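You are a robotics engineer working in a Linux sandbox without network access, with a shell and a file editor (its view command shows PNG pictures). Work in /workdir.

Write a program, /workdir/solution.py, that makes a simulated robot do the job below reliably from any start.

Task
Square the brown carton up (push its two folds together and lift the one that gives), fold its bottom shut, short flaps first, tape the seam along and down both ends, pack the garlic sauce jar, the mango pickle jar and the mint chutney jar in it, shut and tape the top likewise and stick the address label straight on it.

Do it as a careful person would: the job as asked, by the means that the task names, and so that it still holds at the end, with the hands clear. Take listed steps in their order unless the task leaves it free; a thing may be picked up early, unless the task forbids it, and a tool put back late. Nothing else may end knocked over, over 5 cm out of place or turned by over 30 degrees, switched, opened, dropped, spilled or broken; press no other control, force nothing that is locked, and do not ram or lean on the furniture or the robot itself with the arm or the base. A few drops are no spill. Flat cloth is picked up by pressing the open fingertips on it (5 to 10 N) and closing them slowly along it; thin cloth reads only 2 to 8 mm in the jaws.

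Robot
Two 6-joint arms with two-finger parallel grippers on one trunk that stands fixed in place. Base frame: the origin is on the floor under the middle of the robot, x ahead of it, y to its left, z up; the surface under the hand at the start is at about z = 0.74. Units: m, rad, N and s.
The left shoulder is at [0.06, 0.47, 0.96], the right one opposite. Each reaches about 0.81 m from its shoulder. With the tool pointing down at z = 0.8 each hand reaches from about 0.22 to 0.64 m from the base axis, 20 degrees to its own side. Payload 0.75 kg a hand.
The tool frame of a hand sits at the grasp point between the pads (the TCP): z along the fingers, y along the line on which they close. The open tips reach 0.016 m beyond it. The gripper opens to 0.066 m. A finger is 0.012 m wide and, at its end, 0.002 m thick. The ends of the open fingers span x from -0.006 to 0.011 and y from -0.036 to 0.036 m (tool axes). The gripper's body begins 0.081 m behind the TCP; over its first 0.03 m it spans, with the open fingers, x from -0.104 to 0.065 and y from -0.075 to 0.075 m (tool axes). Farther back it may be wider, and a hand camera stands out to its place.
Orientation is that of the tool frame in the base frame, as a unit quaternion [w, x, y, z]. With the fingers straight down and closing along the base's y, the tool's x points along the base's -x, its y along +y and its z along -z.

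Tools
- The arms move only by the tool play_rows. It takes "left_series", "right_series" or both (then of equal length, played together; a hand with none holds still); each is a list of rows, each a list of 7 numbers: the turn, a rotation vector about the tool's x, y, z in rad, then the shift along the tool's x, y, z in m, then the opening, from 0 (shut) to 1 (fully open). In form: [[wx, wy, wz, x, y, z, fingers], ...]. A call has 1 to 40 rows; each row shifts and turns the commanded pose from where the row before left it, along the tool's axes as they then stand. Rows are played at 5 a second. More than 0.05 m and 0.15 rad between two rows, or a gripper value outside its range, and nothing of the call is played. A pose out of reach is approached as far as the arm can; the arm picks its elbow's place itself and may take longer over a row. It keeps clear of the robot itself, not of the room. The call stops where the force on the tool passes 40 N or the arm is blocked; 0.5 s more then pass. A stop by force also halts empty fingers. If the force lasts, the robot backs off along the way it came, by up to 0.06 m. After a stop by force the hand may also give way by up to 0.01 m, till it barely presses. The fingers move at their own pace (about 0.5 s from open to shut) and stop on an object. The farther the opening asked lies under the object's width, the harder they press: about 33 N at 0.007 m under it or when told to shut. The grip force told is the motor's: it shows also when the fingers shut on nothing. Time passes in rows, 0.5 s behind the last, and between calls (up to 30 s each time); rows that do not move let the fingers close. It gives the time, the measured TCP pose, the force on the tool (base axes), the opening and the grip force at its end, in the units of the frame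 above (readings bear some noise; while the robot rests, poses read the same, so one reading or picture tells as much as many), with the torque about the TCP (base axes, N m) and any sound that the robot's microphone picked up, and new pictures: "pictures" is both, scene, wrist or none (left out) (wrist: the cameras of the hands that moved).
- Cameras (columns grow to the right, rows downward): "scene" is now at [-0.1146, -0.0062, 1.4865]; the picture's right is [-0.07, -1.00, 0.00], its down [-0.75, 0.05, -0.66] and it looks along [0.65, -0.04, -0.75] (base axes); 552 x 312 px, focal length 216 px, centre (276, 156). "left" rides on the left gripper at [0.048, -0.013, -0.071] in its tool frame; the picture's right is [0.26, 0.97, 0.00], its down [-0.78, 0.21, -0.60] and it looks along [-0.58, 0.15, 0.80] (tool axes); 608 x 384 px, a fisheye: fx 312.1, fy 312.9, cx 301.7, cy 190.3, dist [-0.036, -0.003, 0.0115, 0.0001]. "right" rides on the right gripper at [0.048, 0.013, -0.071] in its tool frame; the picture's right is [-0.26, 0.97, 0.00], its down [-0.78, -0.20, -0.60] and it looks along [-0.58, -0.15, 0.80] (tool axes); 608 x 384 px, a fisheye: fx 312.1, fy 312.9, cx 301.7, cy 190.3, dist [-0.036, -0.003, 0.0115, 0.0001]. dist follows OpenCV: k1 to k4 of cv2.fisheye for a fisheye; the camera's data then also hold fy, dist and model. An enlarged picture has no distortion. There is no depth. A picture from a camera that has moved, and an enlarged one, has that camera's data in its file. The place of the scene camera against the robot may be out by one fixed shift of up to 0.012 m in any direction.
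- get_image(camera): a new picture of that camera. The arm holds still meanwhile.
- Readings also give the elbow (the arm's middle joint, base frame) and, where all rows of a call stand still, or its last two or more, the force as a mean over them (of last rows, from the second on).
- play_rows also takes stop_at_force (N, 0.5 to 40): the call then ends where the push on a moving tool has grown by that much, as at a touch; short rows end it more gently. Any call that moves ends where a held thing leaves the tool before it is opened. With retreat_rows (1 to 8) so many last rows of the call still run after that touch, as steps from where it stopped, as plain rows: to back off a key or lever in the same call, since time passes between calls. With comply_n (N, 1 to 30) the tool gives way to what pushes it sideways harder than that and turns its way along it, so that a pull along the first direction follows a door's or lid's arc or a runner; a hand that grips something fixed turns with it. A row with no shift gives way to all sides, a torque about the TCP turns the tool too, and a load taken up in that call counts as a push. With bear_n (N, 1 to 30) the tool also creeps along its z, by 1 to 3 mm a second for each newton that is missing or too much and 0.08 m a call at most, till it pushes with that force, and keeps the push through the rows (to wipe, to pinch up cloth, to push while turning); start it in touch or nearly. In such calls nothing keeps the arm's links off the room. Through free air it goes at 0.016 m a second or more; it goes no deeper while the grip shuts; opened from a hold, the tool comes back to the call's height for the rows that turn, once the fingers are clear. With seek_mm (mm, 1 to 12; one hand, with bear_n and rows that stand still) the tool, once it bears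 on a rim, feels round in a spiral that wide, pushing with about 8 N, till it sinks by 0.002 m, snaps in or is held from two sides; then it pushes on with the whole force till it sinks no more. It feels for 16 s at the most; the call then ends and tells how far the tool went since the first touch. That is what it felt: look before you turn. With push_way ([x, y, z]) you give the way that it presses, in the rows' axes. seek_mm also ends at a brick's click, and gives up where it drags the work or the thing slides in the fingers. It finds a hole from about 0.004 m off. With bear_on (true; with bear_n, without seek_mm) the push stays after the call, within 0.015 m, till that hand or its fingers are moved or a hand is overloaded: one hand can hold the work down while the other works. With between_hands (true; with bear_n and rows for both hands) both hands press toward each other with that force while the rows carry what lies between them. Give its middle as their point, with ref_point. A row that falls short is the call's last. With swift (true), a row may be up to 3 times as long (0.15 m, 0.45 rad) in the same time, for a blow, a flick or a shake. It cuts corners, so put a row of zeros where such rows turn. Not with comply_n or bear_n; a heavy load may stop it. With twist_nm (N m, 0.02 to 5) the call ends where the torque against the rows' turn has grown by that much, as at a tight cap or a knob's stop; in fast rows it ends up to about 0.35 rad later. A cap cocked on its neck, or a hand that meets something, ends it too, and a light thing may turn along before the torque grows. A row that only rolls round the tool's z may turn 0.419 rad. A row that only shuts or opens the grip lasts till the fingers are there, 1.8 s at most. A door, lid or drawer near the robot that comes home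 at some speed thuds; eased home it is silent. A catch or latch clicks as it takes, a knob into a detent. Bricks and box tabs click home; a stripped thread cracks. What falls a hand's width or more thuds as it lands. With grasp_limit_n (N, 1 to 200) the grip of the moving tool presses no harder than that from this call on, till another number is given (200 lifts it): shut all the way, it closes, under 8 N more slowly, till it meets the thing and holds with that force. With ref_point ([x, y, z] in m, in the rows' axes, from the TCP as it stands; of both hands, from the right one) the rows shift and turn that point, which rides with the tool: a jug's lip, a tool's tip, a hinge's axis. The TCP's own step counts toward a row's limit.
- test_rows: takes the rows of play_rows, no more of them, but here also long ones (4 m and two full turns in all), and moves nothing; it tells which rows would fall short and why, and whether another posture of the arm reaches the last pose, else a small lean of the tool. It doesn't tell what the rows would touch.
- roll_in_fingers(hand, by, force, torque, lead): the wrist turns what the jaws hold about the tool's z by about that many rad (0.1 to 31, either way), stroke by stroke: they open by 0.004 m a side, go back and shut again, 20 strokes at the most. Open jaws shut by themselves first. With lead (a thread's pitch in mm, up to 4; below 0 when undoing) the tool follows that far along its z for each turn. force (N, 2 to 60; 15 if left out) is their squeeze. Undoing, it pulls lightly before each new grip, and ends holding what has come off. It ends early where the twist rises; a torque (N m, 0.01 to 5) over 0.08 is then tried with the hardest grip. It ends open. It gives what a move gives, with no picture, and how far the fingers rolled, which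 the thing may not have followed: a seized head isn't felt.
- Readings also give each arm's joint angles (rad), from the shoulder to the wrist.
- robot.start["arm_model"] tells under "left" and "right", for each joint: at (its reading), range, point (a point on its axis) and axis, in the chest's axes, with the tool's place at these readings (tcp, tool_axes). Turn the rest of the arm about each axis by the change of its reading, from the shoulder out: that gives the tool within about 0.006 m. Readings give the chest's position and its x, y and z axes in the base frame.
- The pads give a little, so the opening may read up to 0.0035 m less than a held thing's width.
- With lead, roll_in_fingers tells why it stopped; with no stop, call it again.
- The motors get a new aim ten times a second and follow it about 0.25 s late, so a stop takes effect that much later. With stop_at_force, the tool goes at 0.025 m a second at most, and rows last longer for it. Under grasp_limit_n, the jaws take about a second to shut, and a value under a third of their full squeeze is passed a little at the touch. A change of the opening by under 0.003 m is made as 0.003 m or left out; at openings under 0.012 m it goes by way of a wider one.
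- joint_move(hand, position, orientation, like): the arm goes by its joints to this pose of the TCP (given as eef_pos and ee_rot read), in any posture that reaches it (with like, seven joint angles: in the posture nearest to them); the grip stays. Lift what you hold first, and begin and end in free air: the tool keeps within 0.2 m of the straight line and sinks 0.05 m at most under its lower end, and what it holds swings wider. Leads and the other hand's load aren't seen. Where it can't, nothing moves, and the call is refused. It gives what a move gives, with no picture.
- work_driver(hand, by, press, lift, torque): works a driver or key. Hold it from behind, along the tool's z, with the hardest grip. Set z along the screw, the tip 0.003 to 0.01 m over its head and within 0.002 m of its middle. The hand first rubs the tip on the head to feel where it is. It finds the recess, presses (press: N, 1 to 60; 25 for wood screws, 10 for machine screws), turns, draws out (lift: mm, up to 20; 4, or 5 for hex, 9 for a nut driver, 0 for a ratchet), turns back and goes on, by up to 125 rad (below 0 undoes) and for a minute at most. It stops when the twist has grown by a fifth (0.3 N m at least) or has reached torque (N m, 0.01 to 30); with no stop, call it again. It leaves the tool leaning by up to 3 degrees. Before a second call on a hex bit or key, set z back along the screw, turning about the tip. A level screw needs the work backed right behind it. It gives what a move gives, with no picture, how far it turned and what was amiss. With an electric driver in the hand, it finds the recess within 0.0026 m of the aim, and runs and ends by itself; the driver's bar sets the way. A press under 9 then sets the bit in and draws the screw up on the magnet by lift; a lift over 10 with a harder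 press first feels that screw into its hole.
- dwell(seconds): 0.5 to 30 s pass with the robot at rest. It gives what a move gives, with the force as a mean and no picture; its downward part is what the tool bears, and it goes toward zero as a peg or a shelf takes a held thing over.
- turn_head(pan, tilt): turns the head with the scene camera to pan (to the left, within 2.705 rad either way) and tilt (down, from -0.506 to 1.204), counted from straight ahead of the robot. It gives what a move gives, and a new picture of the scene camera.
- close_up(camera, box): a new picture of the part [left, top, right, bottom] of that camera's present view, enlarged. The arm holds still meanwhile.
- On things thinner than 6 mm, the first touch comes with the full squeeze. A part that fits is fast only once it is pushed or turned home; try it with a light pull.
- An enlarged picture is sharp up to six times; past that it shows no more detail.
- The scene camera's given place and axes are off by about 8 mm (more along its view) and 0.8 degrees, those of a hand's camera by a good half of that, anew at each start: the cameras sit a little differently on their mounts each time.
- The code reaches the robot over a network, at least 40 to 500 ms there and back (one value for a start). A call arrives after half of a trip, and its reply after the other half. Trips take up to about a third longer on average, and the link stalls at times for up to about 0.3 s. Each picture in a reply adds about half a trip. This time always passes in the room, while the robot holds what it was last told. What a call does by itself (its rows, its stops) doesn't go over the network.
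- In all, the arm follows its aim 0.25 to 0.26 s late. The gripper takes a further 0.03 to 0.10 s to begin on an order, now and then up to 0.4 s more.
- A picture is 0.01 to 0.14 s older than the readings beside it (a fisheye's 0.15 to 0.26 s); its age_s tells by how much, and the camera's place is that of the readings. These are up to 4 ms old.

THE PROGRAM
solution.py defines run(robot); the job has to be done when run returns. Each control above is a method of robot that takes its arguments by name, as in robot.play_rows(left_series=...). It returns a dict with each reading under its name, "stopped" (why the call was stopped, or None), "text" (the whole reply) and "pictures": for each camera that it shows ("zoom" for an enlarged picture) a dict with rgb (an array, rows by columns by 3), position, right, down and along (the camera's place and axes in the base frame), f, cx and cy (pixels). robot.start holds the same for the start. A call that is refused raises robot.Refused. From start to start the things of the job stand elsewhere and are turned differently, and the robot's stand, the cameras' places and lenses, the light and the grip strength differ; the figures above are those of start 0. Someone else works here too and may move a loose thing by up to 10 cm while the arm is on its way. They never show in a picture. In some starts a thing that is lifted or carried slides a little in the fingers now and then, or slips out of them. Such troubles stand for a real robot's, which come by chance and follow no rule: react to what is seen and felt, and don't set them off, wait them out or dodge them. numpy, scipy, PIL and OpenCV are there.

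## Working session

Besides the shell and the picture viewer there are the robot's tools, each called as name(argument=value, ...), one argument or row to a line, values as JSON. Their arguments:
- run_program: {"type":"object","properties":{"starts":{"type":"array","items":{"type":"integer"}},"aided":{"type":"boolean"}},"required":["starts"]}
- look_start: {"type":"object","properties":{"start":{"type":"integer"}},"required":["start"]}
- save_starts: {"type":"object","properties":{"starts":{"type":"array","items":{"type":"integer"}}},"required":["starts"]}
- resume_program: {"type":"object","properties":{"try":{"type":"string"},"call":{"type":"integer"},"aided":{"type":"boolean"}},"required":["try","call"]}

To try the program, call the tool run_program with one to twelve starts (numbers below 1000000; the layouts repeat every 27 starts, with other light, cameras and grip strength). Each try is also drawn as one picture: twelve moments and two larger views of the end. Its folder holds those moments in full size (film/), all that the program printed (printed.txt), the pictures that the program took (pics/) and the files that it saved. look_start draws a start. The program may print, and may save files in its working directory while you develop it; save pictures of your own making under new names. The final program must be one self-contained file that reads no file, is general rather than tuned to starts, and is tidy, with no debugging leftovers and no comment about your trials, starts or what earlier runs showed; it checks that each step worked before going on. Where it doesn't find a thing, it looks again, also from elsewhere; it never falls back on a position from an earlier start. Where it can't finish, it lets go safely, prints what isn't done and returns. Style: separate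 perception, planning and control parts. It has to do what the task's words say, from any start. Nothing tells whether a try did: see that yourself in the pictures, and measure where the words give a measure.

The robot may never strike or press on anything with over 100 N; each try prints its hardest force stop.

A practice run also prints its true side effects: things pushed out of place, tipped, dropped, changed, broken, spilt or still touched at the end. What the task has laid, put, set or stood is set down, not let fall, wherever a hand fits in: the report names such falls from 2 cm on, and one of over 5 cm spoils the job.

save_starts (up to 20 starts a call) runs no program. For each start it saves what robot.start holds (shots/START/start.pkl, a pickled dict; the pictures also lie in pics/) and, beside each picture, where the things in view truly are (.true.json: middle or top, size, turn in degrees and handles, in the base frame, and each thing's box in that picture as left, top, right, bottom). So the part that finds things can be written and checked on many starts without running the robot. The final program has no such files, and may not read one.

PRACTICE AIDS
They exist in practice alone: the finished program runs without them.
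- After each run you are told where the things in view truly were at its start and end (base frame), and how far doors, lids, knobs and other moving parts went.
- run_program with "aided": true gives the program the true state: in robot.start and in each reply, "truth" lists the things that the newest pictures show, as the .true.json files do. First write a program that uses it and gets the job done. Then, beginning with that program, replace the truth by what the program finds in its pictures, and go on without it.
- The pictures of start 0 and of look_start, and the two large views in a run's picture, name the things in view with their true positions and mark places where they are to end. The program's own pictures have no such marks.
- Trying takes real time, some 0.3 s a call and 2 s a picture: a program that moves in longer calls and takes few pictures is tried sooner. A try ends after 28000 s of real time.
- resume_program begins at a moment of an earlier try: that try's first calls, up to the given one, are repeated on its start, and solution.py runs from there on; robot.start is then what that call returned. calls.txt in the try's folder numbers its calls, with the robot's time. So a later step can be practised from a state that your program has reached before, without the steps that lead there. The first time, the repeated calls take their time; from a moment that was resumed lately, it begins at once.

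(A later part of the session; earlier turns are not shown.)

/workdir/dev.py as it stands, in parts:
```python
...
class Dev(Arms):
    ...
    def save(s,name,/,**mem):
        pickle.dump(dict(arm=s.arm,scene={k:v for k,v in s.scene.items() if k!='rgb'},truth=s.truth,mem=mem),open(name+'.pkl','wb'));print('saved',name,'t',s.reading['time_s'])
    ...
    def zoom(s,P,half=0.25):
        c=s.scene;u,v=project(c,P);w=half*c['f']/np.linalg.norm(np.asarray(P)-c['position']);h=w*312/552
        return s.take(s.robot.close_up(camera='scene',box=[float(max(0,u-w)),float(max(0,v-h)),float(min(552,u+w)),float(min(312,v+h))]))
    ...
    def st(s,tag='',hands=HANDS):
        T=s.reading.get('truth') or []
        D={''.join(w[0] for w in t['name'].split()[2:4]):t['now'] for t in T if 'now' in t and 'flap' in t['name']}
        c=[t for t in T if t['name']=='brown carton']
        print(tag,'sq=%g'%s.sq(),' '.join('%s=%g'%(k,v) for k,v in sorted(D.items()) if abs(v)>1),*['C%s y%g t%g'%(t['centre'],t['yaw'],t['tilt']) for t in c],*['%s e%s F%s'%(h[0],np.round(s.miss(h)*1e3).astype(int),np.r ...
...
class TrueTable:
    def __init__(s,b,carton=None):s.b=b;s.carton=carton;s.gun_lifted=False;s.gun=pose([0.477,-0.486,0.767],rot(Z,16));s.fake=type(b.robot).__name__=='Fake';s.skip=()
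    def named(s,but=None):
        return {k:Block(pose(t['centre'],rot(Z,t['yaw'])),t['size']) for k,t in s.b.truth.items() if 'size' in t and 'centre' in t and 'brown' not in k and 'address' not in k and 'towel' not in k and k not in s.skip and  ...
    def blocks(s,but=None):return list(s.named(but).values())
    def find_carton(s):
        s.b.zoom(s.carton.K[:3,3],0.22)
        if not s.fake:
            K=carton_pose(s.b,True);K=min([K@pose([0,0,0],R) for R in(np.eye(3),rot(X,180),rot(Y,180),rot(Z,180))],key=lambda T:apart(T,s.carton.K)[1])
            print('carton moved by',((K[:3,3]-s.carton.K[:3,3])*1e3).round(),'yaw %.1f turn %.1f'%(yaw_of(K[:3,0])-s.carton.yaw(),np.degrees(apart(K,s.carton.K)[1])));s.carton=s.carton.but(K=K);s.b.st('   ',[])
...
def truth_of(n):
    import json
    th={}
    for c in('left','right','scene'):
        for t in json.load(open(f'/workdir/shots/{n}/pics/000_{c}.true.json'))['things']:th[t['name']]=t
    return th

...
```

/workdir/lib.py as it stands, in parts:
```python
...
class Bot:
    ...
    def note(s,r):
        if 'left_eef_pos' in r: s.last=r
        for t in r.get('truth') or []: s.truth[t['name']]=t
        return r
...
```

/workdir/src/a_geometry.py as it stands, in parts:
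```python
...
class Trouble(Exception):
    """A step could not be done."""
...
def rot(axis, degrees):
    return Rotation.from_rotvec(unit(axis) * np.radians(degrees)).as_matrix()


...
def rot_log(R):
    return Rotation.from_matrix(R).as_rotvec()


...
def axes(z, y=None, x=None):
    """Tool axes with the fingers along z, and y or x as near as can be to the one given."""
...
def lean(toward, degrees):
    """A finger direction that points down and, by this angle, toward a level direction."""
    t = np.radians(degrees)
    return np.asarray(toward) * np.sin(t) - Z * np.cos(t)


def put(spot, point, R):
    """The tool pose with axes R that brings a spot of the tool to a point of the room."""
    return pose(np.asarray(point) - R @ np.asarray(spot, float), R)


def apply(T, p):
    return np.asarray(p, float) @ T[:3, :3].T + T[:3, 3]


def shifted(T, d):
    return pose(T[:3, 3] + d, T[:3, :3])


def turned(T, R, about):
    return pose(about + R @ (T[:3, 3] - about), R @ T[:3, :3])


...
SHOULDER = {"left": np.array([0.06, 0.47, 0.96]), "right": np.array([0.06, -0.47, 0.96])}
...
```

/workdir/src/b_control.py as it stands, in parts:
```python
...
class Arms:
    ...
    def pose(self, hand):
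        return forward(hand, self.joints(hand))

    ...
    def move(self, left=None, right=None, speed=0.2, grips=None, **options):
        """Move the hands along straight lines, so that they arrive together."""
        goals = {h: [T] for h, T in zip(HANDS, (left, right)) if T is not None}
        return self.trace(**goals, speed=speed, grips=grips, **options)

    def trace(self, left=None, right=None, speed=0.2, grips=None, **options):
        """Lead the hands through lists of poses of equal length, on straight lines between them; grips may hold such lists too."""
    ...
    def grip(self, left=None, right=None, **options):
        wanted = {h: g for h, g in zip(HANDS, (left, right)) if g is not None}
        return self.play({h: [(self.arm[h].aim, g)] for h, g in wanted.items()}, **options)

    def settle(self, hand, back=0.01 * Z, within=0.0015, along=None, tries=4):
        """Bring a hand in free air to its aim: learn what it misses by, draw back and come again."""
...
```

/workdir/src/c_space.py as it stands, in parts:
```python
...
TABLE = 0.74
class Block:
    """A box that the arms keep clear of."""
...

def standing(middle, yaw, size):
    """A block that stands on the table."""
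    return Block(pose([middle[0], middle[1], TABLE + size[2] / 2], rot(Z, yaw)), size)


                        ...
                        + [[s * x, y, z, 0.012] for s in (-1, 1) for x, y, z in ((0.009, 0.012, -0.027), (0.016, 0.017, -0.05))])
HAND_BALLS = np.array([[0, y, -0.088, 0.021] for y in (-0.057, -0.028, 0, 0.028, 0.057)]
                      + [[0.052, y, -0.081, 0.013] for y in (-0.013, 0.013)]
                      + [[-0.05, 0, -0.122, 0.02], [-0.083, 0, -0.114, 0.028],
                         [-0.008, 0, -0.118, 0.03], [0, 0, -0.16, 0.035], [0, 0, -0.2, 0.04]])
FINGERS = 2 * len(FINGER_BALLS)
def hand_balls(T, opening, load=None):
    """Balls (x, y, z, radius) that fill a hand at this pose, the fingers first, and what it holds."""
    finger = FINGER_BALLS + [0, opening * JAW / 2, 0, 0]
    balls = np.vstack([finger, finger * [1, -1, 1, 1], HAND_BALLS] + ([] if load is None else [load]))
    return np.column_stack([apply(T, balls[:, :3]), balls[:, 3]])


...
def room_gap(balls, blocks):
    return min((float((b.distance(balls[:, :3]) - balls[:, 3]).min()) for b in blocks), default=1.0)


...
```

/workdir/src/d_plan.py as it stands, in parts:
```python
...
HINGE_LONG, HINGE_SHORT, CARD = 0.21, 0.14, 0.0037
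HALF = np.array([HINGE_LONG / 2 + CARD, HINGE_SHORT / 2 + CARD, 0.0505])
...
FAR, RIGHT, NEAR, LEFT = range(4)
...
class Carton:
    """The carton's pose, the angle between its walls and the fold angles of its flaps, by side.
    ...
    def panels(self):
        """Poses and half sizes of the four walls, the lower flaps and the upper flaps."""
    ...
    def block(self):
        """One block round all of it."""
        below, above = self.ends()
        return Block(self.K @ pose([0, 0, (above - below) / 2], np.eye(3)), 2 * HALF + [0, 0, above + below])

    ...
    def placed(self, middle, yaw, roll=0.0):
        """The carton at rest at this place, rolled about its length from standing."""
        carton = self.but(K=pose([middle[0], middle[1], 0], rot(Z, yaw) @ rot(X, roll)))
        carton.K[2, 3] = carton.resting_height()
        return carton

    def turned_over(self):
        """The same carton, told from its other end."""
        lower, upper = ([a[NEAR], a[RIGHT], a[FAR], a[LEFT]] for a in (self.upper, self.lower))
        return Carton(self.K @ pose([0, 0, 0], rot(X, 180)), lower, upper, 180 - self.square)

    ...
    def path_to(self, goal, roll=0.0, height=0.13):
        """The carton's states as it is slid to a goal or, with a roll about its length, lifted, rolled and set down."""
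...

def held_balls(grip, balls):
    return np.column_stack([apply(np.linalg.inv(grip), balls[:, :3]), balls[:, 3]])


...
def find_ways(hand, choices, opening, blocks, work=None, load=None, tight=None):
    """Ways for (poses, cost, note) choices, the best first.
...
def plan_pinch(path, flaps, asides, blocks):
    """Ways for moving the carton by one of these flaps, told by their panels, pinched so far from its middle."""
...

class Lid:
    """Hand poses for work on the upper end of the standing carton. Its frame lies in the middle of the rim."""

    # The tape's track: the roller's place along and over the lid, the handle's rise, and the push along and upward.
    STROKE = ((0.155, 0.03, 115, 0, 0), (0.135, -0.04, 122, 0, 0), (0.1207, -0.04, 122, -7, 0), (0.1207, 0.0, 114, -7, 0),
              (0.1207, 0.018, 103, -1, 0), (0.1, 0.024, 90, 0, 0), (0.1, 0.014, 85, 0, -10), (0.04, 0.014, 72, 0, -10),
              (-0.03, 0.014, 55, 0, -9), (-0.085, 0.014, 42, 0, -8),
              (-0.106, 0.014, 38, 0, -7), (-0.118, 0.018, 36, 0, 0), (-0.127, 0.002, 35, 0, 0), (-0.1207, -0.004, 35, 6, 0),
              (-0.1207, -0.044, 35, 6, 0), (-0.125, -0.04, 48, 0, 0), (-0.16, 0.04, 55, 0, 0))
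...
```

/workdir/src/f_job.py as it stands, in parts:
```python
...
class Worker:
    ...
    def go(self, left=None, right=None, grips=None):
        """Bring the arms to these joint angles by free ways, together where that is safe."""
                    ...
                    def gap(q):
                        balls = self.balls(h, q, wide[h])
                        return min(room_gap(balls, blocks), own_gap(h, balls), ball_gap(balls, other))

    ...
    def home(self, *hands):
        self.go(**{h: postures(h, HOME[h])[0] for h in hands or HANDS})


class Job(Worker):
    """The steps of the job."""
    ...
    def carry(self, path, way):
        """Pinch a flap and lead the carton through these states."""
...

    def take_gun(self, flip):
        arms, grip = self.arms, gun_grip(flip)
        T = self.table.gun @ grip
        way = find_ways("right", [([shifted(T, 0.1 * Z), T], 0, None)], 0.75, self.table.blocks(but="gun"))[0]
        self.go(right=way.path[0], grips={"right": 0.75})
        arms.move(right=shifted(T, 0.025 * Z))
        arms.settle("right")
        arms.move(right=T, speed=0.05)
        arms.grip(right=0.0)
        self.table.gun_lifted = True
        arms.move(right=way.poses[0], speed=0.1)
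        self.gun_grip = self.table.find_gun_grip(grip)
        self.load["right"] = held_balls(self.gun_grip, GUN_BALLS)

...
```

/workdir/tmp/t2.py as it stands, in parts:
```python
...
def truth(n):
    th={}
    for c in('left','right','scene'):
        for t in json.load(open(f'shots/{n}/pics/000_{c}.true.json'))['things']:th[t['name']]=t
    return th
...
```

View /workdir/runs/071_start0/film.png

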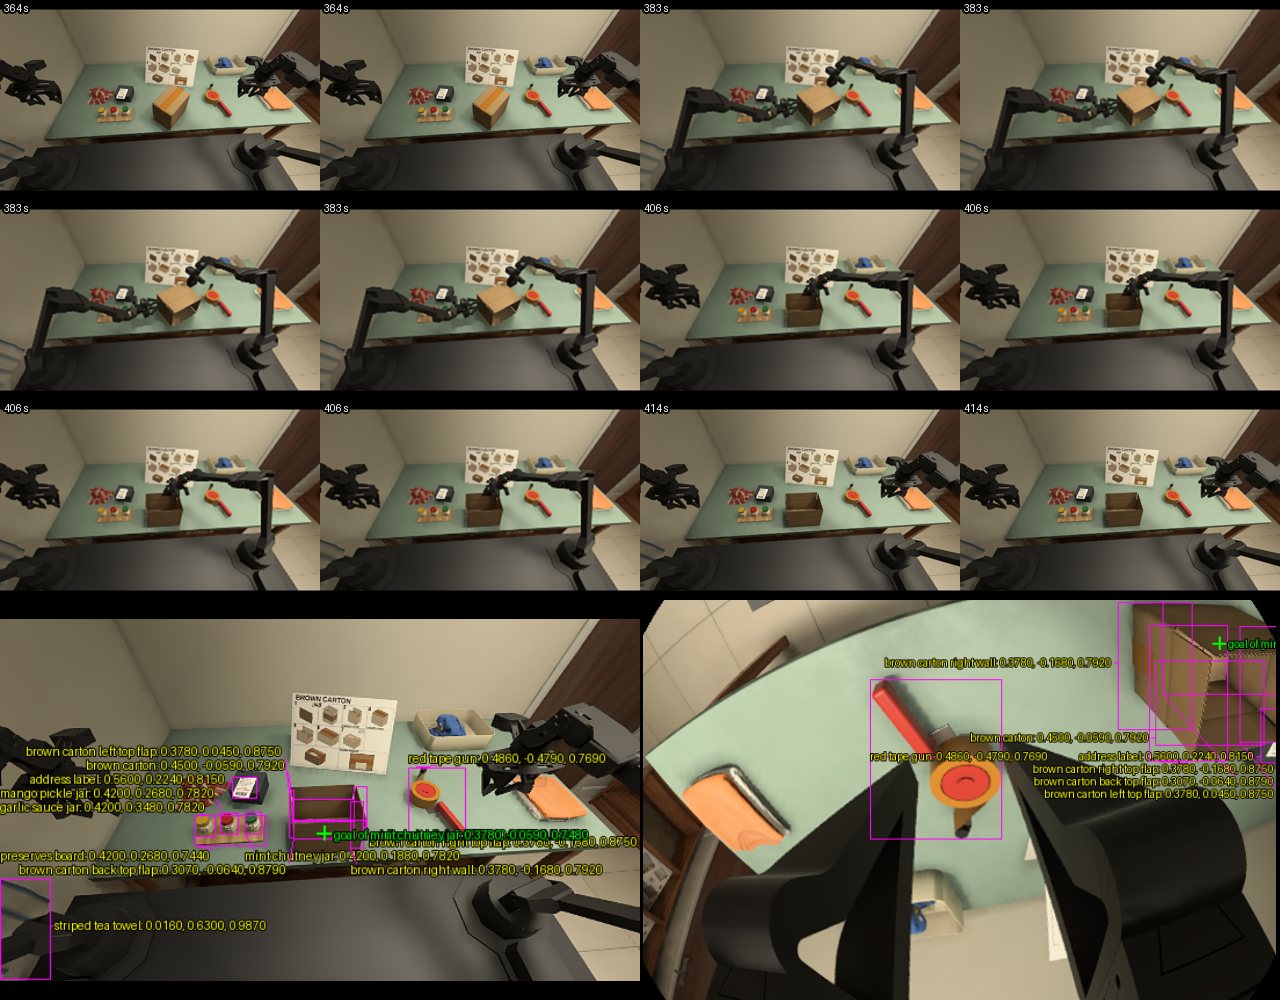

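```bash
cd /workdir && cat > tmp/pack2.py <<'E'
import sys
sys.path.insert(0,'/workdir')
from dev import *
from scipy.optimize import minimize
c=Carton(np.eye(4),SHUT,OPEN).placed((0,0),0)
P,Hf=c.panels();B=[Block(T,2*h) for T,h in zip(P[[0,1,2,3,8,9,10,11]],Hf[[0,1,2,3,8,9,10,11]])]
def box(c,h,R=np.eye(3)):
    g=np.array(list(itertools.product(*[np.linspace(-a,a,max(2,int(a/0.006)+1)) for a in h])));return g@R.T+c
parts={'rail':box([0,0,-0.087],[0.019,0.075,0.012]),'fish':box([0.053,-0.013,-0.081],[0.011,0.011,0.011]),
 'd405':box([-0.085,0,-0.115],[0.021,0.021,0.0115],rot(Y,25)),'mount':box([-0.05,0,-0.128],[0.025,0.015,0.006]),'body':box([0,0,-0.15],[0.024,0.03,0.05])}
FB=FINGER_BALLS+[0,0.029,0,0];FB=np.vstack([FB,FB*[1,-1,1,1]])
def gaps(x,y,phi,lam,dz,tilt=0):
    R=rot(Z,phi)@axes(-Z,x=X)@rot(Y,lam)
    T=put([0,0,0.008],[x,y,0.7474+0.066-dz],R)
    T=turned(T,rot(Y,-tilt),np.array([x,y,0.7474]))
    g={}
    for k,p in parts.items():
        p=apply(T,p);h=np.minimum(0.105-np.abs(p[:,0]),0.07-np.abs(p[:,1]));v=p[:,2]-0.9134
        g[k]=np.where(v>0,np.hypot(np.maximum(h,0),v),np.maximum(h,v)).min()
    p=apply(T,FB[:,:3]);g['fing']=(np.minimum(0.105-np.abs(p[:,0]),0.07-np.abs(p[:,1]))-FB[:,3]).min()
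    return g
for dz in (0.018,0.011):
 for tilt in (0,8):
  print('dz',dz,'tilt',tilt)
  for x,y in((0,0.015),(0,0.025),(0,0.035),(0.048,0.02),(0.048,0.028),(0.048,0.035),(0.055,0.028),(0.055,0.035)):
    if x==0 and tilt:continue
    r=sorted([(round(min(gaps(x,y,p,l,dz,tilt).values()),4),p,l) for p in range(200,280,5) for l in range(-40,0,4)],reverse=True)
    print((x,y),r[:3],{k:int(v*1e3) for k,v in gaps(x,y,*r[0][1:],dz,tilt).items()})
E
python3 tmp/pack2.py
```

```text
dz 0.018 tilt 0
(0, 0.015) [(np.float64(0.0041), 230, -12), (np.float64(0.0029), 235, -12), (np.float64(0.0021), 275, -12)] {'rail': 5, 'fish': 5, 'd405': 4, 'mount': 26, 'body': 27, 'fing': 10}
(0, 0.025) [(np.float64(0.0064), 275, -16), (np.float64(0.0059), 270, -16), (np.float64(0.0059), 240, -16)] {'rail': 26, 'fish': 6, 'd405': 9, 'mount': 28, 'body': 33, 'fing': 29}
(0, 0.035) [(np.float64(0.0112), 275, -20), (np.float64(0.0107), 270, -20), (np.float64(0.009), 275, -16)] {'rail': 25, 'fish': 11, 'd405': 13, 'mount': 30, 'body': 32, 'fing': 22}
(0.048, 0.02) [(np.float64(0.0025), 230, -16), (np.float64(0.0002), 225, -16), (np.float64(0.0001), 230, -20)] {'rail': 2, 'fish': 6, 'd405': 9, 'mount': 30, 'body': 25, 'fing': 8}
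(0.048, 0.028) [(np.float64(0.0032), 230, -24), (np.float64(0.003), 235, -24), (np.float64(0.0019), 230, -20)] {'rail': 3, 'fish': 6, 'd405': 17, 'mount': 37, 'body': 17, 'fing': 7}
(0.048, 0.035) [(np.float64(0.0064), 235, -28), (np.float64(0.004), 235, -24), (np.float64(0.0031), 240, -28)] {'rail': 7, 'fish': 6, 'd405': 19, 'mount': 38, 'body': 14, 'fing': 6}
(0.055, 0.028) [(np.float64(0.0031), 230, -24), (np.float64(0.0006), 225, -24), (np.float64(-0.0005), 235, -28)] {'rail': 3, 'fish': 6, 'd405': 17, 'mount': 37, 'body': 17, 'fing': 7}
(0.055, 0.035) [(np.float64(0.0031), 230, -28), (np.float64(0.0023), 235, -32), (np.float64(0.0013), 235, -28)] {'rail': 3, 'fish': 10, 'd405': 19, 'mount': 38, 'body': 16, 'fing': 3}
dz 0.018 tilt 8
(0.048, 0.02) [(np.float64(0.0059), 235, -12), (np.float64(0.0052), 230, -16), (np.float64(0.0051), 240, -12)] {'rail': 5, 'fish': 7, 'd405': 6, 'mount': 25, 'body': 31, 'fing': 8}
(0.048, 0.028) [(np.float64(0.0075), 240, -16), (np.float64(0.0071), 245, -16), (np.float64(0.007), 235, -20)] {'rail': 8, 'fish': 8, 'd405': 9, 'mount': 26, 'body': 31, 'fing': 7}
(0.048, 0.035) [(np.float64(0.0081), 250, -20), (np.float64(0.0079), 245, -20), (np.float64(0.0073), 250, -16)] {'rail': 9, 'fish': 8, 'd405': 11, 'mount': 27, 'body': 28, 'fing': 11}
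(0.055, 0.028) [(np.float64(0.007), 235, -20), (np.float64(0.0065), 240, -16), (np.float64(0.0043), 240, -20)] {'rail': 7, 'fish': 6, 'd405': 13, 'mount': 30, 'body': 22, 'fing': 7}
(0.055, 0.035) [(np.float64(0.0071), 240, -24), (np.float64(0.0064), 235, -28), (np.float64(0.0055), 245, -20)] {'rail': 11, 'fish': 7, 'd405': 15, 'mount': 31, 'body': 19, 'fing': 7}
dz 0.011 tilt 0
(0, 0.015) [(np.float64(0.0055), 275, -8), (np.float64(0.0055), 270, -8), (np.float64(0.0055), 265, -8)] {'rail': 27, 'fish': 8, 'd405': 5, 'mount': 28, 'body': 42, 'fing': 31}
(0, 0.025) [(np.float64(0.0111), 275, -12), (np.float64(0.0111), 270, -12), (np.float64(0.0098), 265, -12)] {'rail': 26, 'fish': 12, 'd405': 11, 'mount': 30, 'body': 41, 'fing': 25}
(0, 0.035) [(np.float64(0.016), 275, -16), (np.float64(0.0159), 270, -16), (np.float64(0.0142), 265, -16)] {'rail': 26, 'fish': 16, 'd405': 16, 'mount': 32, 'body': 39, 'fing': 19}
(0.048, 0.02) [(np.float64(0.0025), 230, -16), (np.float64(0.0002), 225, -16), (np.float64(0.0001), 230, -20)] {'rail': 2, 'fish': 6, 'd405': 16, 'mount': 36, 'body': 26, 'fing': 8}
(0.048, 0.028) [(np.float64(0.0032), 230, -24), (np.float64(0.003), 235, -24), (np.float64(0.0019), 230, -20)] {'rail': 3, 'fish': 6, 'd405': 24, 'mount': 43, 'body': 20, 'fing': 7}
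(0.048, 0.035) [(np.float64(0.0064), 235, -28), (np.float64(0.004), 235, -24), (np.float64(0.0031), 240, -28)] {'rail': 7, 'fish': 6, 'd405': 26, 'mount': 44, 'body': 15, 'fing': 6}
(0.055, 0.028) [(np.float64(0.0031), 230, -24), (np.float64(0.0006), 225, -24), (np.float64(-0.0005), 235, -28)] {'rail': 3, 'fish': 6, 'd405': 24, 'mount': 43, 'body': 20, 'fing': 7}
(0.055, 0.035) [(np.float64(0.0031), 230, -28), (np.float64(0.0023), 235, -32), (np.float64(0.0013), 235, -28)] {'rail': 3, 'fish': 10, 'd405': 26, 'mount': 44, 'body': 18, 'fing': 3}
dz 0.011 tilt 8
(0.048, 0.02) [(np.float64(0.0062), 240, -8), (np.float64(0.0061), 245, -8), (np.float64(0.0059), 235, -12)] {'rail': 6, 'fish': 11, 'd405': 7, 'mount': 26, 'body': 27, 'fing': 8}
(0.048, 0.028) [(np.float64(0.0075), 240, -16), (np.float64(0.0073), 245, -12), (np.float64(0.0071), 245, -16)] {'rail': 8, 'fish': 8, 'd405': 16, 'mount': 32, 'body': 32, 'fing': 7}
(0.048, 0.035) [(np.float64(0.0081), 250, -20), (np.float64(0.0079), 245, -20), (np.float64(0.0078), 250, -16)] {'rail': 10, 'fish': 8, 'd405': 18, 'mount': 33, 'body': 31, 'fing': 11}
(0.055, 0.028) [(np.float64(0.0075), 240, -16), (np.float64(0.007), 235, -20), (np.float64(0.0043), 240, -20)] {'rail': 7, 'fish': 8, 'd405': 16, 'mount': 32, 'body': 32, 'fing': 7}
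(0.055, 0.035) [(np.float64(0.0071), 240, -24), (np.float64(0.0065), 245, -20), (np.float64(0.0064), 235, -28)] {'rail': 11, 'fish': 7, 'd405': 22, 'mount': 38, 'body': 21, 'fing': 7}
```

```bash
cd /workdir && cat > tmp/lay.py <<'E'
import sys
sys.path.insert(0,'/workdir')
from dev import *
E=pickle.load(open('/workdir/tmp/edges.pkl','rb'));print(type(E), E if not isinstance(E,dict) else list(E.items())[:2])
for n in range(27):
    t=truth_of(n)
    f=lambda k:('%5.2f %5.2f %4d'%(*t[k]['centre'][:2],t[k]['yaw']) if k in t else '       -        ')
    card=[k for k in t if 'card' in k or 'leaflet' in k or 'sheet' in k]
    print('%2d'%n,'C',f('brown carton'),'| B',f('preserves board'),'| F',f('label feeder'),'| G',f('red tape gun'),'| L',f(card[0]) if card else '-')
print({k:v.get('size') for k,v in truth_of(0).items() if 'carton' not in k})
E
python3 tmp/lay.py
```

```text
<class 'dict'> [(0, array([ 0.2598, -0.001 ])), (1, array([0.2715, 0.0117]))]
 0 C  0.44 -0.07  -69 | B  0.42  0.27  -90 | F  0.59  0.22 -101 | G        -         | L -
 1 C  0.47 -0.11  -97 | B  0.40  0.17 -115 | F  0.62  0.17 -105 | G        -         | L -
 2 C  0.50 -0.12  -84 | B  0.43  0.20   80 | F  0.65  0.13  -68 | G        -         | L -
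 3 C  0.49 -0.06  -97 | B  0.33  0.34  -81 | F  0.52  0.28  -69 | G        -         | L -
 4 C  0.44 -0.12  -83 | B  0.33  0.15   88 | F  0.49  0.22  -82 | G        -         | L -
 5 C  0.46 -0.09  -88 | B  0.40  0.22 -101 | F  0.56  0.16  -84 | G        -         | L -
 6 C  0.40 -0.10  -76 | B  0.37  0.25  -75 | F  0.56  0.22  -80 | G        -         | L -
 7 C  0.46  0.01 -129 | B  0.35  0.29  -56 | F  0.55  0.29  -59 | G        -         | L -
 8 C  0.45 -0.02  -78 | B  0.33  0.25   76 | F  0.54  0.33 -123 | G        -         | L -
 9 C  0.46 -0.10 -114 | B  0.34  0.27  -67 | F  0.53  0.21  -93 | G        -         | L -
10 C  0.44 -0.09  -77 | B  0.33  0.31  -93 | F  0.54  0.17 -104 | G        -         | L -
11 C  0.44 -0.06  -65 | B  0.35  0.31 -102 | F  0.56  0.25 -111 | G        -         | L -
12 C  0.40 -0.12  -99 | B  0.35  0.16   95 | F  0.57  0.21  -77 | G        -         | L -
13 C  0.46 -0.12 -102 | B  0.41  0.31   71 | F  0.59  0.19  -87 | G        -         | L -
14 C  0.46 -0.11  -76 | B  0.41  0.27   65 | F  0.60  0.13  -94 | G        -         | L -
15 C  0.43  0.02  -96 | B  0.32  0.28  -96 | F  0.50  0.28  -89 | G        -         | L -
16 C  0.43 -0.05 -112 | B  0.34  0.30  137 | F        -         | G        -         | L -
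17 C  0.47 -0.10  -62 | B  0.40  0.24 -101 | F  0.60  0.16  -80 | G        -         | L -
18 C  0.46 -0.13 -109 | B  0.40  0.10 -176 | F  0.63  0.19  -96 | G        -         | L -
19 C  0.52 -0.03  -96 | B  0.33  0.26  -98 | F  0.52  0.26  -86 | G        -         | L -
20 C        -         | B  0.44  0.22   77 | F  0.63  0.24  -62 | G        -         | L -
21 C  0.41 -0.12  -65 | B  0.38  0.25  -88 | F  0.56  0.17 -104 | G        -         | L -
22 C  0.45 -0.10  -82 | B  0.38  0.16   76 | F  0.56  0.26 -114 | G        -         | L -
23 C  0.40 -0.09  -63 | B  0.37  0.21  107 | F  0.55  0.27 -103 | G        -         | L -
24 C  0.43 -0.08  -69 | B  0.32  0.24  -98 | F  0.56  0.23 -108 | G        -         | L -
25 C  0.44 -0.07  -93 | B  0.39  0.23  -52 | F        -         | G        -         | L -
26 C  0.42 -0.14 -125 | B  0.36  0.14  -64 | F  0.57  0.20 -124 | G        -         | L -
{'garlic sauce jar': [0.048, 0.048, 0.066], 'mango pickle jar': [0.048, 0.048, 0.066], 'mint chutney jar': [0.048, 0.048, 0.066], 'address label': [0.062, 0.1, 0.0], 'preserves board': [0.23, 0.11, 0.009], 'label feeder': [0.12, 0.118, 0.075]}
```

```bash
cd /workdir && python3 - <<'E'
s=open('src/c_space.py').read()
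s=s.replace('''def standing(middle''','''class Post(Block):
    """An upright cylinder that the arms keep clear of."""

    def __init__(self, foot, radius, height):
        super().__init__(pose(foot + Z * height / 2, np.eye(3)), [2 * radius, 2 * radius, height])

    def distance(self, points):
        p = points - self.T[:3, 3]
        d = np.column_stack([np.hypot(p[:, 0], p[:, 1]), np.abs(p[:, 2])]) - self.half[1:]
        return np.linalg.norm(np.maximum(d, 0), axis=1) + np.minimum(d.max(axis=1), 0)


def standing(middle''')
s=s.replace('''HAND_BALLS = np.array([[0, y, -0.088, 0.021] for y in (-0.057, -0.028, 0, 0.028, 0.057)]
                      + [[0.052, y, -0.081, 0.013] for y in (-0.013, 0.013)]
                      + [[-0.05, 0, -0.122, 0.02], [-0.083, 0, -0.114, 0.028],
                         [-0.008, 0, -0.118, 0.03], [0, 0, -0.16, 0.035], [0, 0, -0.2, 0.04]])''','''HAND_BALLS = np.array([[0, y, -0.088, 0.02] for y in (-0.04, -0.013, 0.013, 0.04)]
                      + [[x, y, -0.087, 0.013] for x in (-0.009, 0.009) for y in (-0.064, 0.064)]
                      + [[0.052, y, -0.081, 0.013] for y in (-0.013, 0.013)]
                      + [[x, y, z, 0.015] for x, z in ((-0.094, -0.11), (-0.075, -0.121)) for y in (-0.009, 0.009)]
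                      + [[-0.045, 0, -0.128, 0.016], [-0.005, 0, -0.118, 0.028], [0, 0, -0.16, 0.032], [0, 0, -0.2, 0.04]])''')
open('src/c_space.py','w').write(s)
s=open('src/d_plan.py').read()
s=s.replace('''def held_balls(grip''','''JAR_RADIUS, JAR_HEIGHT = 0.024, 0.066
JAR_BALLS = np.array([[0, 0, z, JAR_RADIUS] for z in (0.018, 0.046)])


def jar_grip(slant):
    """The tool's pose over a jar's foot when it holds the lid."""
    return put([0, 0, 0.008], (JAR_HEIGHT - 0.014) * Z, axes(lean(-X, slant), x=X))


def jar_post(foot):
    return Post(foot, JAR_RADIUS, JAR_HEIGHT)


def held_balls(grip''')
s=s.replace('''class Lid:''','''def plan_jar(hand, foot, slant, blocks, beside):
    """Ways down to a jar that stands, or is to stand, on this spot, beside other jars."""
    choices = []
    for turn in range(0, 360, 15):
        T = pose(foot, rot(Z, turn)) @ jar_grip(slant)
        choices.append(([shifted(T, 0.09 * Z), T], 0.001 * abs(rot_log(T[:3, :3].T @ axes(-Z, x=SHOULDER[hand] - foot))[2]), turn))
    return find_ways(hand, choices, 1.0, blocks, [beside] * 2, tight=[beside] * 2)


def plan_packing(carton, blocks):
    """For each of three spots in the carton, the right hand's way down to it. Near the ends, the jar is tipped to make room for the hand."""
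    poses, halves = carton.panels()
    walls = [Block(poses[i], 2 * halves[i]) for i in (0, 1, 2, 3, 8, 9, 10, 11)]
    ways, packed = [], []
    for x, y, side in ((0.0, 0.034, -1), (0.05, 0.033, 1), (-0.05, 0.033, 1)):
        foot, choices = np.array([x, side * y, CARD - HALF[2] - CARD * (x == 0)]), []
        for turn, slant, tip in itertools.product((20, 25, 30) if x else (-10, 0, 10), (16, 20, 24), (6, 10) if x else (0,)):
            J = carton.K @ pose(foot, rot(Y, -tip * np.sign(x)) @ rot(Z, -side * (90 + turn * (np.sign(x) or 1))))
            T = J @ jar_grip(slant)
            room = min(room_gap(hand_balls(shifted(T, h * Z), 0.9), walls) for h in (0, 0.02, 0.04, 0.06))
            choices.append(([shifted(T, h * Z) for h in (0.19, 0.1, 0.0)], 0.01 * tip - 100 * room, (slant, apply(carton.K, foot), round(room, 4), turn, tip)))
        ways += find_ways("right", choices, 0.9, blocks, [packed] * 3, tight=[packed] * 3)[:1]
        packed = packed + [jar_post(apply(carton.K, foot))]
    if len(ways) < 3:
        raise Trouble("the hand cannot reach into the carton")
    return ways


def plan_relay(slants, blocks, edge):
    """A free spot where the left hand can stand a jar and the right hand can take it at each of these slants."""
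    spots = [np.array([x, y, TABLE]) for x in np.arange(edge + 0.045, 0.5, 0.02) for y in np.arange(-0.1, 0.11, 0.02)]
    spots = [p for p in spots if room_gap(np.array([[*p, JAR_RADIUS]]), blocks) > 0.03]
    best = (0.0, None)
    for p in sorted(spots, key=lambda p: max(np.linalg.norm(p - s) for s in SHOULDER.values()))[:25]:
        merit = min(max([w.merit for w in plan_jar(hand, p, slant, blocks, [])], default=0.0)
                    for hand, slant in [("left", 20)] + [("right", s) for s in set(slants)])
        best = max(best, (merit, p), key=lambda b: b[0])
        if merit > 0.7:
            break
    if best[1] is None:
        raise Trouble("there is no spot where a jar can change hands")
    return best[1]


class Lid:''')
open('src/d_plan.py','w').write(s)
s=open('src/f_job.py').read()
s=s.replace('''    def take_gun(self''','''    def take_jar(self, hand, name, slant):
        arms, table = self.arms, self.table
        way = plan_jar(hand, table.jars[name], slant, table.blocks(but="jar") + [table.carton.block()], table.jar_posts(but=name))[0]
        arms.note("take " + name, way)
        self.go(**{hand: way.path[0]}, grips={hand: 1.0})
        arms.move(**{hand: shifted(way.poses[1], 0.035 * Z)})
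        arms.settle(hand)
        arms.move(**{hand: way.poses[1]}, speed=0.06)
        arms.grip(**{hand: 0.0})
        del table.jars[name]
        arms.move(**{hand: way.poses[0]}, speed=0.1)
        arms.st("lifted %.4f" % arms.gap(hand), [hand])
        self.load[hand] = held_balls(jar_grip(slant), JAR_BALLS)

    def set_jar(self, way):
        arms, hand = self.arms, way.hand
        self.go(**{hand: way.path[0]})
        arms.trace(**{hand: way.poses[1:-1] + [shifted(way.poses[-1], 0.05 * Z)]}, speed=0.12)
        arms.settle(hand)
        arms.move(**{hand: shifted(way.poses[-1], -0.002 * Z)}, speed=0.04)
        arms.st("set", [hand])
        arms.grip(**{hand: way.grips[0]})
        self.load[hand] = None
        arms.trace(**{hand: way.poses[::-1]}, speed=0.12)

    def pack(self):
        table = self.table
        ways = plan_packing(table.carton, table.blocks())
        self.arms.note("pack", *ways)
        relay = plan_relay([way.note[0] for way in ways], table.blocks() + [table.carton.block()], table.edge)
        print("relay", relay)
        for i, name in enumerate(sorted(table.jars, key=lambda n: table.jars[n][1])):
            self.take_jar("left", name, 20)
            self.set_jar(plan_jar("left", relay, 20, table.blocks() + [table.carton.block()], [])[0])
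            table.jars[name] = relay
            self.home("left")
            table.find_jar(name)
            table.find_carton()
            way = plan_packing(table.carton, table.blocks(but="jar"))[i]
            self.take_jar("right", name, way.note[0])
            self.set_jar(way)
            self.home("right")
            table.check_packed(name, way.note[1])

    def take_gun(self''')
open('src/f_job.py','w').write(s)
s=open('dev.py').read()
s=s.replace("""    def blocks(s,but=None):return list(s.named(but).values())
""","""    def blocks(s,but=None):return list(s.named(but).values())+([] if but=='jar' else s.jar_posts())
    def jar_posts(s,but=None):return [jar_post(p) for n,p in s.jars.items() if n!=but]
    def find_jar(s,name):
        s.b.zoom(s.jars[name],0.15)
        if not s.fake:p=np.array(s.b.truth[name]['centre'])-0.033*Z;print('jar off by',((p-s.jars[name])*1e3).round());s.jars[name]=p
    def check_packed(s,name,p):
        s.b.zoom(s.carton.K[:3,3],0.2);t=s.b.truth[name];print('packed',name,'off',((np.array(t['centre'])-0.033*Z-p)@s.carton.K[:3,:3]*1e3).round(),'tilt',t['tilt'],any(x['name']==name for x in s.b.reading['truth']))
""")
s=s.replace("s.skip=()\n","s.skip=('folded white t-shirt', 'folded orange t-shirt');s.edge=0.26;s.jars={k:np.array(t['centre'])-0.033*Z for k,t in b.truth.items() if k.endswith(' jar')}\n")
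s=s.replace("and 'brown' not in k and","and 'brown' not in k and not k.endswith(' jar') and")
open('dev.py','w').write(s)
E
cat > solution.py <<'E'
import sys
sys.path.insert(0,'/workdir')
from dev import *
def run(robot):
    b=Dev(robot,'/workdir/runs/071_start0/rolled.pkl');tab=TrueTable(b,b.mem['carton']);j=Job(b,tab)
    c=tab.carton
    path=c.path_to(c.placed((0.42,-0.16),-50,180),-90)
    j.carry(path,plan_pinch(path,[4+NEAR],(0,),tab.blocks())[0])
    tab.carton=tab.carton.turned_over()
    b.save('upright',carton=tab.carton)
    j.pack()
    b.save('packed',carton=tab.carton)
E
time python3 fake.py 0 runs/071_start0/rolled.pkl; cat runs/071_start0/calls.txt | tail -16; grep saved runs/071_start0/printed.txt
```

```text
carry [((6, 45, 1, 0), 0.65)]
pinched 0.0000 sq=87.6 bb=90.2 bt=1.3 fb=90.2 lb=89.9 rb=89.9 C[0.426, -0.142, 0.885] y-60 t180 l e[0 0 0] F[0 0 0] r e[0 0 0] F[0 0 0]
down sq=87.6 bb=90.2 bt=1.3 fb=90.2 lb=89.9 rb=89.9 C[0.426, -0.142, 0.885] y-60 t180 l e[0 0 0] F[0 0 0] r e[0 1 0] F[0 0 0]
saved upright t 19.5
208 383.0 s play_rows
209 385.1 s play_rows
210 386.2 s play_rows
211 390.8 s play_rows
212 391.0 s close_up
213 392.0 s play_rows
214 397.3 s play_rows
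215 398.6 s play_rows
216 399.9 s play_rows
217 401.0 s play_rows
218 406.3 s play_rows
219 407.1 s play_rows
220 408.2 s play_rows
221 409.5 s play_rows
222 413.6 s play_rows
223 413.7 s close_up
saved rolled t 390.8
saved upright t 413.6Traceback (most recent call last):
  File "/workdir/fake.py", line 52, in <module>
    runpy.run_path('/workdir/solution.py')['run'](f);print('dry run ok: t=%.0f calls=%d'%(f.t,f.calls))
    ~~~~~~~~~~~~~~~~~~~~~~~~~~~~~~~~~~~~~~~~~~~~~^^^
  File "/workdir/solution.py", line 11, in run
    j.pack()
    ~~~~~~^^
  File "/workdir/src/f_job.py", line 118, in pack
    ways = plan_packing(table.carton, table.blocks())
  File "/workdir/src/d_plan.py", line 252, in plan_packing
    raise Trouble("the hand cannot reach into the carton")
a_geometry.Trouble: the hand cannot reach into the carton

real	0m0.774s
user	0m0.820s
sys	0m0.088s
```

```bash
cd /workdir && sed -i 's/(20, 25, 30) if x else (-10, 0, 10)/(20, 25, 30) if x else (-20, -10, 0, 10, 20)/' src/d_plan.py && sed -i 's/c.placed((0.42,-0.16),-50,180)/c.placed((0.41,-0.18),-75,180)/' solution.py && time python3 fake.py 0 runs/071_start0/rolled.pkl
```

```text
carry [((6, 45, 1, 0), 0.86)]
pinched 0.0000 sq=87.6 bb=90.2 bt=1.3 fb=90.2 lb=89.9 rb=89.9 C[0.426, -0.142, 0.885] y-60 t180 l e[0 0 0] F[0 0 0] r e[0 0 0] F[0 0 0]
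down sq=87.6 bb=90.2 bt=1.3 fb=90.2 lb=89.9 rb=89.9 C[0.426, -0.142, 0.885] y-60 t180 l e[0 0 0] F[0 0 0] r e[0 0 0] F[0 0 0]
saved upright t 20.1
pack [((16, array([ 0.3772, -0.1888,  0.7419]), 0.0102, -10, 0), 2.02), ((20, array([ 0.4548, -0.2198,  0.7455]), 0.011, 20, 10), 2.0), ((20, array([ 0.4289, -0.1232,  0.7455]), 0.0095, 25, 6), 1.89)]
relay [0.305 0.    0.74 ]
take mint chutney jar [(120, 1.0)]
lifted 0.0000 sq=87.6 bb=90.2 bt=1.3 fb=90.2 lb=89.9 rb=89.9 C[0.426, -0.142, 0.885] y-60 t180 l e[0 0 0] F[0 0 0]
set sq=87.6 bb=90.2 bt=1.3 fb=90.2 lb=89.9 rb=89.9 C[0.426, -0.142, 0.885] y-60 t180 l e[0 0 0] F[0 0 0]
take mint chutney jar [(165, 1.0)]
lifted 0.0000 sq=87.6 bb=90.2 bt=1.3 fb=90.2 lb=89.9 rb=89.9 C[0.426, -0.142, 0.885] y-60 t180 r e[0 0 0] F[0 0 0]
set sq=87.6 bb=90.2 bt=1.3 fb=90.2 lb=89.9 rb=89.9 C[0.426, -0.142, 0.885] y-60 t180 r e[0 0 0] F[0 0 0]
packed mint chutney jar off [-353.  139.    7.] tilt 0 True
take mango pickle jar [(120, 1.0)]
lifted 0.0000 sq=87.6 bb=90.2 bt=1.3 fb=90.2 lb=89.9 rb=89.9 C[0.426, -0.142, 0.885] y-60 t180 l e[0 0 0] F[0 0 0]
set sq=87.6 bb=90.2 bt=1.3 fb=90.2 lb=89.9 rb=89.9 C[0.426, -0.142, 0.885] y-60 t180 l e[0 0 0] F[0 0 0]
take mango pickle jar [(165, 1.0)]
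lifted 0.0000 sq=87.6 bb=90.2 bt=1.3 fb=90.2 lb=89.9 rb=89.9 C[0.426, -0.142, 0.885] y-60 t180 r e[0 0 0] F[0 0 0]
set sq=87.6 bb=90.2 bt=1.3 fb=90.2 lb=89.9 rb=89.9 C[0.426, -0.142, 0.885] y-60 t180 r e[0 0 0] F[0 0 0]
packed mango pickle jar off [-480.   93.    3.] tilt 0 True
take garlic sauce jar [(135, 1.0)]
lifted 0.0000 sq=87.6 bb=90.2 bt=1.3 fb=90.2 lb=89.9 rb=89.9 C[0.426, -0.142, 0.885] y-60 t180 l e[0 0 0] F[0 0 0]
set sq=87.6 bb=90.2 bt=1.3 fb=90.2 lb=89.9 rb=89.9 C[0.426, -0.142, 0.885] y-60 t180 l e[0 0 0] F[0 0 0]
take garlic sauce jar [(165, 1.0)]
lifted 0.0000 sq=87.6 bb=90.2 bt=1.3 fb=90.2 lb=89.9 rb=89.9 C[0.426, -0.142, 0.885] y-60 t180 r e[0 0 0] F[0 0 0]
set sq=87.6 bb=90.2 bt=1.3 fb=90.2 lb=89.9 rb=89.9 C[0.426, -0.142, 0.885] y-60 t180 r e[0 0 0] F[0 0 0]
packed garlic sauce jar off [-457.  113.    3.] tilt 0 True
saved packed t 166.7
dry run ok: t=167 calls=76
real	0m1.856s
user	0m1.931s
sys	0m0.085s
```

```bash
cd /workdir && sed -i 's/CARD - HALF\[2\] - CARD \* (x == 0)\]/CARD * (1.5 if x else 0.5) - HALF[2]]/' src/d_plan.py && python3 fake.py 0 runs/071_start0/rolled.pkl | tail -2
```

```text
saved packed t 167.1
dry run ok: t=167 calls=76
```

resume_program(
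  try="071_start0",
  call=212,
  aided=true,
)

```text
start 0: the program ran to its end; ended at 599 s after 110 calls; force stops 0; side effects: none; picture: runs/072_start0/film.png
truly, at the start (base frame, m): brown carton middle [0.442, -0.068, 0.742], turned -69.0 degrees; garlic sauce jar middle [0.42, 0.348, 0.782], turned -90.0 degrees; brown carton inside top [0.401, -0.085, 0.813], turned -69.0 degrees; mango pickle jar middle [0.42, 0.268, 0.782], turned -90.0 degrees; mint chutney jar middle [0.42, 0.188, 0.782], turned -90.0 degrees; address label middle [0.56, 0.224, 0.815], turned -101.0 degrees; brown carton left bottom flap middle [0.353, -0.066, 0.748], turned to 0.0 degrees (shut 90.0, open 0.0); brown carton front bottom flap middle [0.362, -0.1, 0.742], turned to 0.0 degrees (shut 90.0, open 0.0); brown carton left wall middle [0.429, -0.036, 0.748], turned to 2.0 degrees (shut 90.0, open 0.0); brown carton left top flap middle [0.506, -0.006, 0.748], turned to 0.0 degrees (shut 90.0, open 0.0); brown carton front top flap middle [0.523, -0.037, 0.742], turned to 0.0 degrees (shut 90.0, open 0.0); brown carton back bottom flap middle [0.413, -0.23, 0.751], turned to 0.0 degrees (shut 90.0, open 0.0); brown carton back wall middle [0.493, -0.199, 0.751], turned to 178.0 degrees (shut 90.0, open 0.0); preserves board middle [0.42, 0.268, 0.744], turned -90.0 degrees; brown carton back top flap middle [0.574, -0.167, 0.751], turned to 0.0 degrees (shut 90.0, open 0.0); label feeder middle [0.592, 0.217, 0.777], turned -101.0 degrees
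truly, at the end (base frame, m): brown carton middle [0.478, -0.158, 0.792], turned -75.0 degrees; garlic sauce jar middle [0.432, -0.119, 0.78], turned -50.0 degrees; mango pickle jar middle [0.458, -0.218, 0.78], turned -82.0 degrees; mint chutney jar middle [0.375, -0.191, 0.777], turned 121.0 degrees; address label middle [0.56, 0.224, 0.815], turned -101.0 degrees; brown carton right top flap middle [0.437, -0.282, 0.875], turned to -0.0 degrees (shut 90.0, open 0.0); brown carton back top flap middle [0.341, -0.2, 0.879], turned to 1.2 degrees (shut 90.0, open 0.0); striped tea towel middle [0.016, 0.63, 0.987], its own corners [[0.157, 0.637, 0.862], [-0.118, 0.643, 0.861], [-0.118, 0.621, 0.87], [0.156, 0.625, 0.869]], 6% lying open; brown carton right wall middle [0.437, -0.282, 0.792], turned to 87.6 degrees (shut 90.0, open 0.0); brown carton back wall middle [0.34, -0.2, 0.792], turned to 92.4 degrees (shut 90.0, open 0.0); brown carton front top flap middle [0.478, -0.158, 0.879], turned to -0.2 degrees (shut 90.0, open 0.0); red tape gun middle [0.486, -0.479, 0.769], turned 13.0 degrees; preserves board middle [0.42, 0.268, 0.744], turned -90.0 degrees; brown carton right bottom flap middle [0.426, -0.248, 0.745], turned to 89.8 degrees (shut 90.0, open 0.0); brown carton left top flap middle [0.382, -0.076, 0.875], turned to 0.0 degrees (shut 90.0, open 0.0); brown carton back bottom flap middle [0.375, -0.191, 0.742], turned to 90.1 degrees (shut 90.0, open 0.0)
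truly, parts that move: brown carton left bottom flap turns from 90 (shut) to 0 (open) degrees: 0 at the start, 0 to 90 on the way, 89.8 at the end; brown carton front bottom flap turns from 90 (shut) to 0 (open) degrees: 0 at the start, 0 to 90.2 on the way, 90.1 at the end; brown carton left wall turns from 90 (shut) to 0 (open) degrees: 2 at the start, 2 to 87.6 on the way, 87.6 at the end; brown carton left top flap turns from 90 (shut) to 0 (open) degrees: 0 at the start, 0 to 0 on the way, 0 at the end; brown carton front top flap turns from 90 (shut) to 0 (open) degrees: 0 at the start, -0.2 to 4.4 on the way, -0.2 at the end; brown carton back bottom flap turns from 90 (shut) to 0 (open) degrees: 0 at the start, 0 to 90.3 on the way, 90.1 at the end; brown carton back wall turns from 90 (shut) to 0 (open) degrees: 178 at the start, 92.4 to 178 on the way, 92.4 at the end; brown carton back top flap turns from 90 (shut) to 0 (open) degrees: 0 at the start, 0 to 1.3 on the way, 1.2 at the end
93] y-75 t90 l e[-3  2  0] F[ 3 -1  1] r e[0 1 2] F[4 2 9]
carton moved by [-1.  1. -1.] yaw -0.1 turn 0.2
    sq=87.6 bb=90.1 bt=1.2 C[0.478, -0.158, 0.792] y-75 t90
saved upright t 412.7
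pack [((16, array([ 0.376 , -0.1878,  0.7427]), 0.012, 0, 0), 2.2), ((20, array([ 0.4536, -0.2188,  0.7463]), 0.0109, 20, 10), 1.99), ((20, array([ 0.4278, -0.1222,  0.7462]), 0.0095, 25, 6), 1.89)]
relay [0.305 0.    0.74 ]
take mint chutney jar [(120, 1.0)]
lifted 0.0394 sq=87.6 bt=1.2 lb=89.8 C[0.478, -0.158, 0.792] y-75 t90 l e[-2 -1 -3] F[ -1   1 -10]
set sq=87.6 bb=90.1 bt=1.2 fb=90.2 lb=89.8 rb=89.8 C[0.478, -0.158, 0.792] y-75 t90 l e[-1  0  4] F[ 2 -3  8]
jar off by [-2. -2.  0.]
carton moved by [ 0. -0.  0.] yaw 0.0 turn 0.6
    sq=87.6 bt=1.2 rb=89.8 C[0.478, -0.158, 0.792] y-75 t90
take mint chutney jar [(165, 1.0)]
lifted 0.0386 sq=87.6 bb=90.1 bt=1.2 fb=90.2 lb=89.8 rb=89.8 C[0.478, -0.158, 0.792] y-75 t90 r e[ 0 -4 -2] F[ -1  -3 -10]
set sq=87.6 bb=90.1 bt=1.2 fb=90.2 lb=89.8 rb=89.8 C[0.478, -0.158, 0.792] y-75 t90 r e[1 1 5] F[ 1 -1 11]
packed mint chutney jar off [ 2. -2.  1.] tilt 0 True
take mango pickle jar [(120, 1.0)]
lifted 0.0394 sq=87.6 bt=1.2 C[0.478, -0.158, 0.792] y-75 t90 l e[-1  0 -1] F[ -2   0 -10]
set sq=87.6 bb=90.1 bt=1.2 fb=90.2 lb=89.8 rb=89.8 C[0.478, -0.158, 0.792] y-75 t90 l e[ 3 -2  4] F[ 2 -5  7]
jar off by [ 1. -4.  0.]
carton moved by [0. 0. 0.] yaw 0.0 turn 0.0
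    sq=87.6 bt=1.2 rb=89.8 C[0.478, -0.158, 0.792] y-75 t90
take mango pickle jar [(165, 1.0)]
lifted 0.0392 sq=87.6 bb=90.1 bt=1.2 fb=90.2 lb=89.8 rb=89.8 C[0.478, -0.158, 0.792] y-75 t90 r e[ 1 -1 -3] F[ -2  -3 -11]
set sq=87.6 bb=90.1 bt=1.2 fb=90.2 lb=89.8 rb=89.8 C[0.478, -0.158, 0.792] y-75 t90 r e[1 2 6] F[ 0  3 11]
packed mango pickle jar off [-0.  4. -0.] tilt 0 True
take garlic sauce jar [(135, 1.0)]
lifted 0.0397 sq=87.6 bt=1.2 rb=89.8 C[0.478, -0.158, 0.792] y-75 t90 l e[-1  0 -1] F[ -2   0 -10]
set sq=87.6 bb=90.1 bt=1.2 fb=90.2 lb=89.8 rb=89.8 C[0.478, -0.158, 0.792] y-75 t90 l e[ 1 -2  4] F[ 1 -3  7]
jar off by [ 1. -3.  0.]
carton moved by [0. 0. 0.] yaw 0.0 turn 0.0
    sq=87.6 bt=1.2 rb=89.8 C[0.478, -0.158, 0.792] y-75 t90
take garlic sauce jar [(165, 1.0)]
lifted 0.0389 sq=87.6 bb=90.1 bt=1.2 fb=90.2 lb=89.8 rb=89.8 C[0.478, -0.158, 0.792] y-75 t90 r e[ 0 -3 -2] F[-1 -3 -8]
set sq=87.6 bb=90.1 bt=1.2 fb=90.2 lb=89.8 rb=89.8 C[0.478, -0.158, 0.792] y-75 t90 r e[3 2 6] F[2 4 8]
packed garlic sauce jar off [-3.  5.  1.] tilt 0 True
saved packed t 598.5
```

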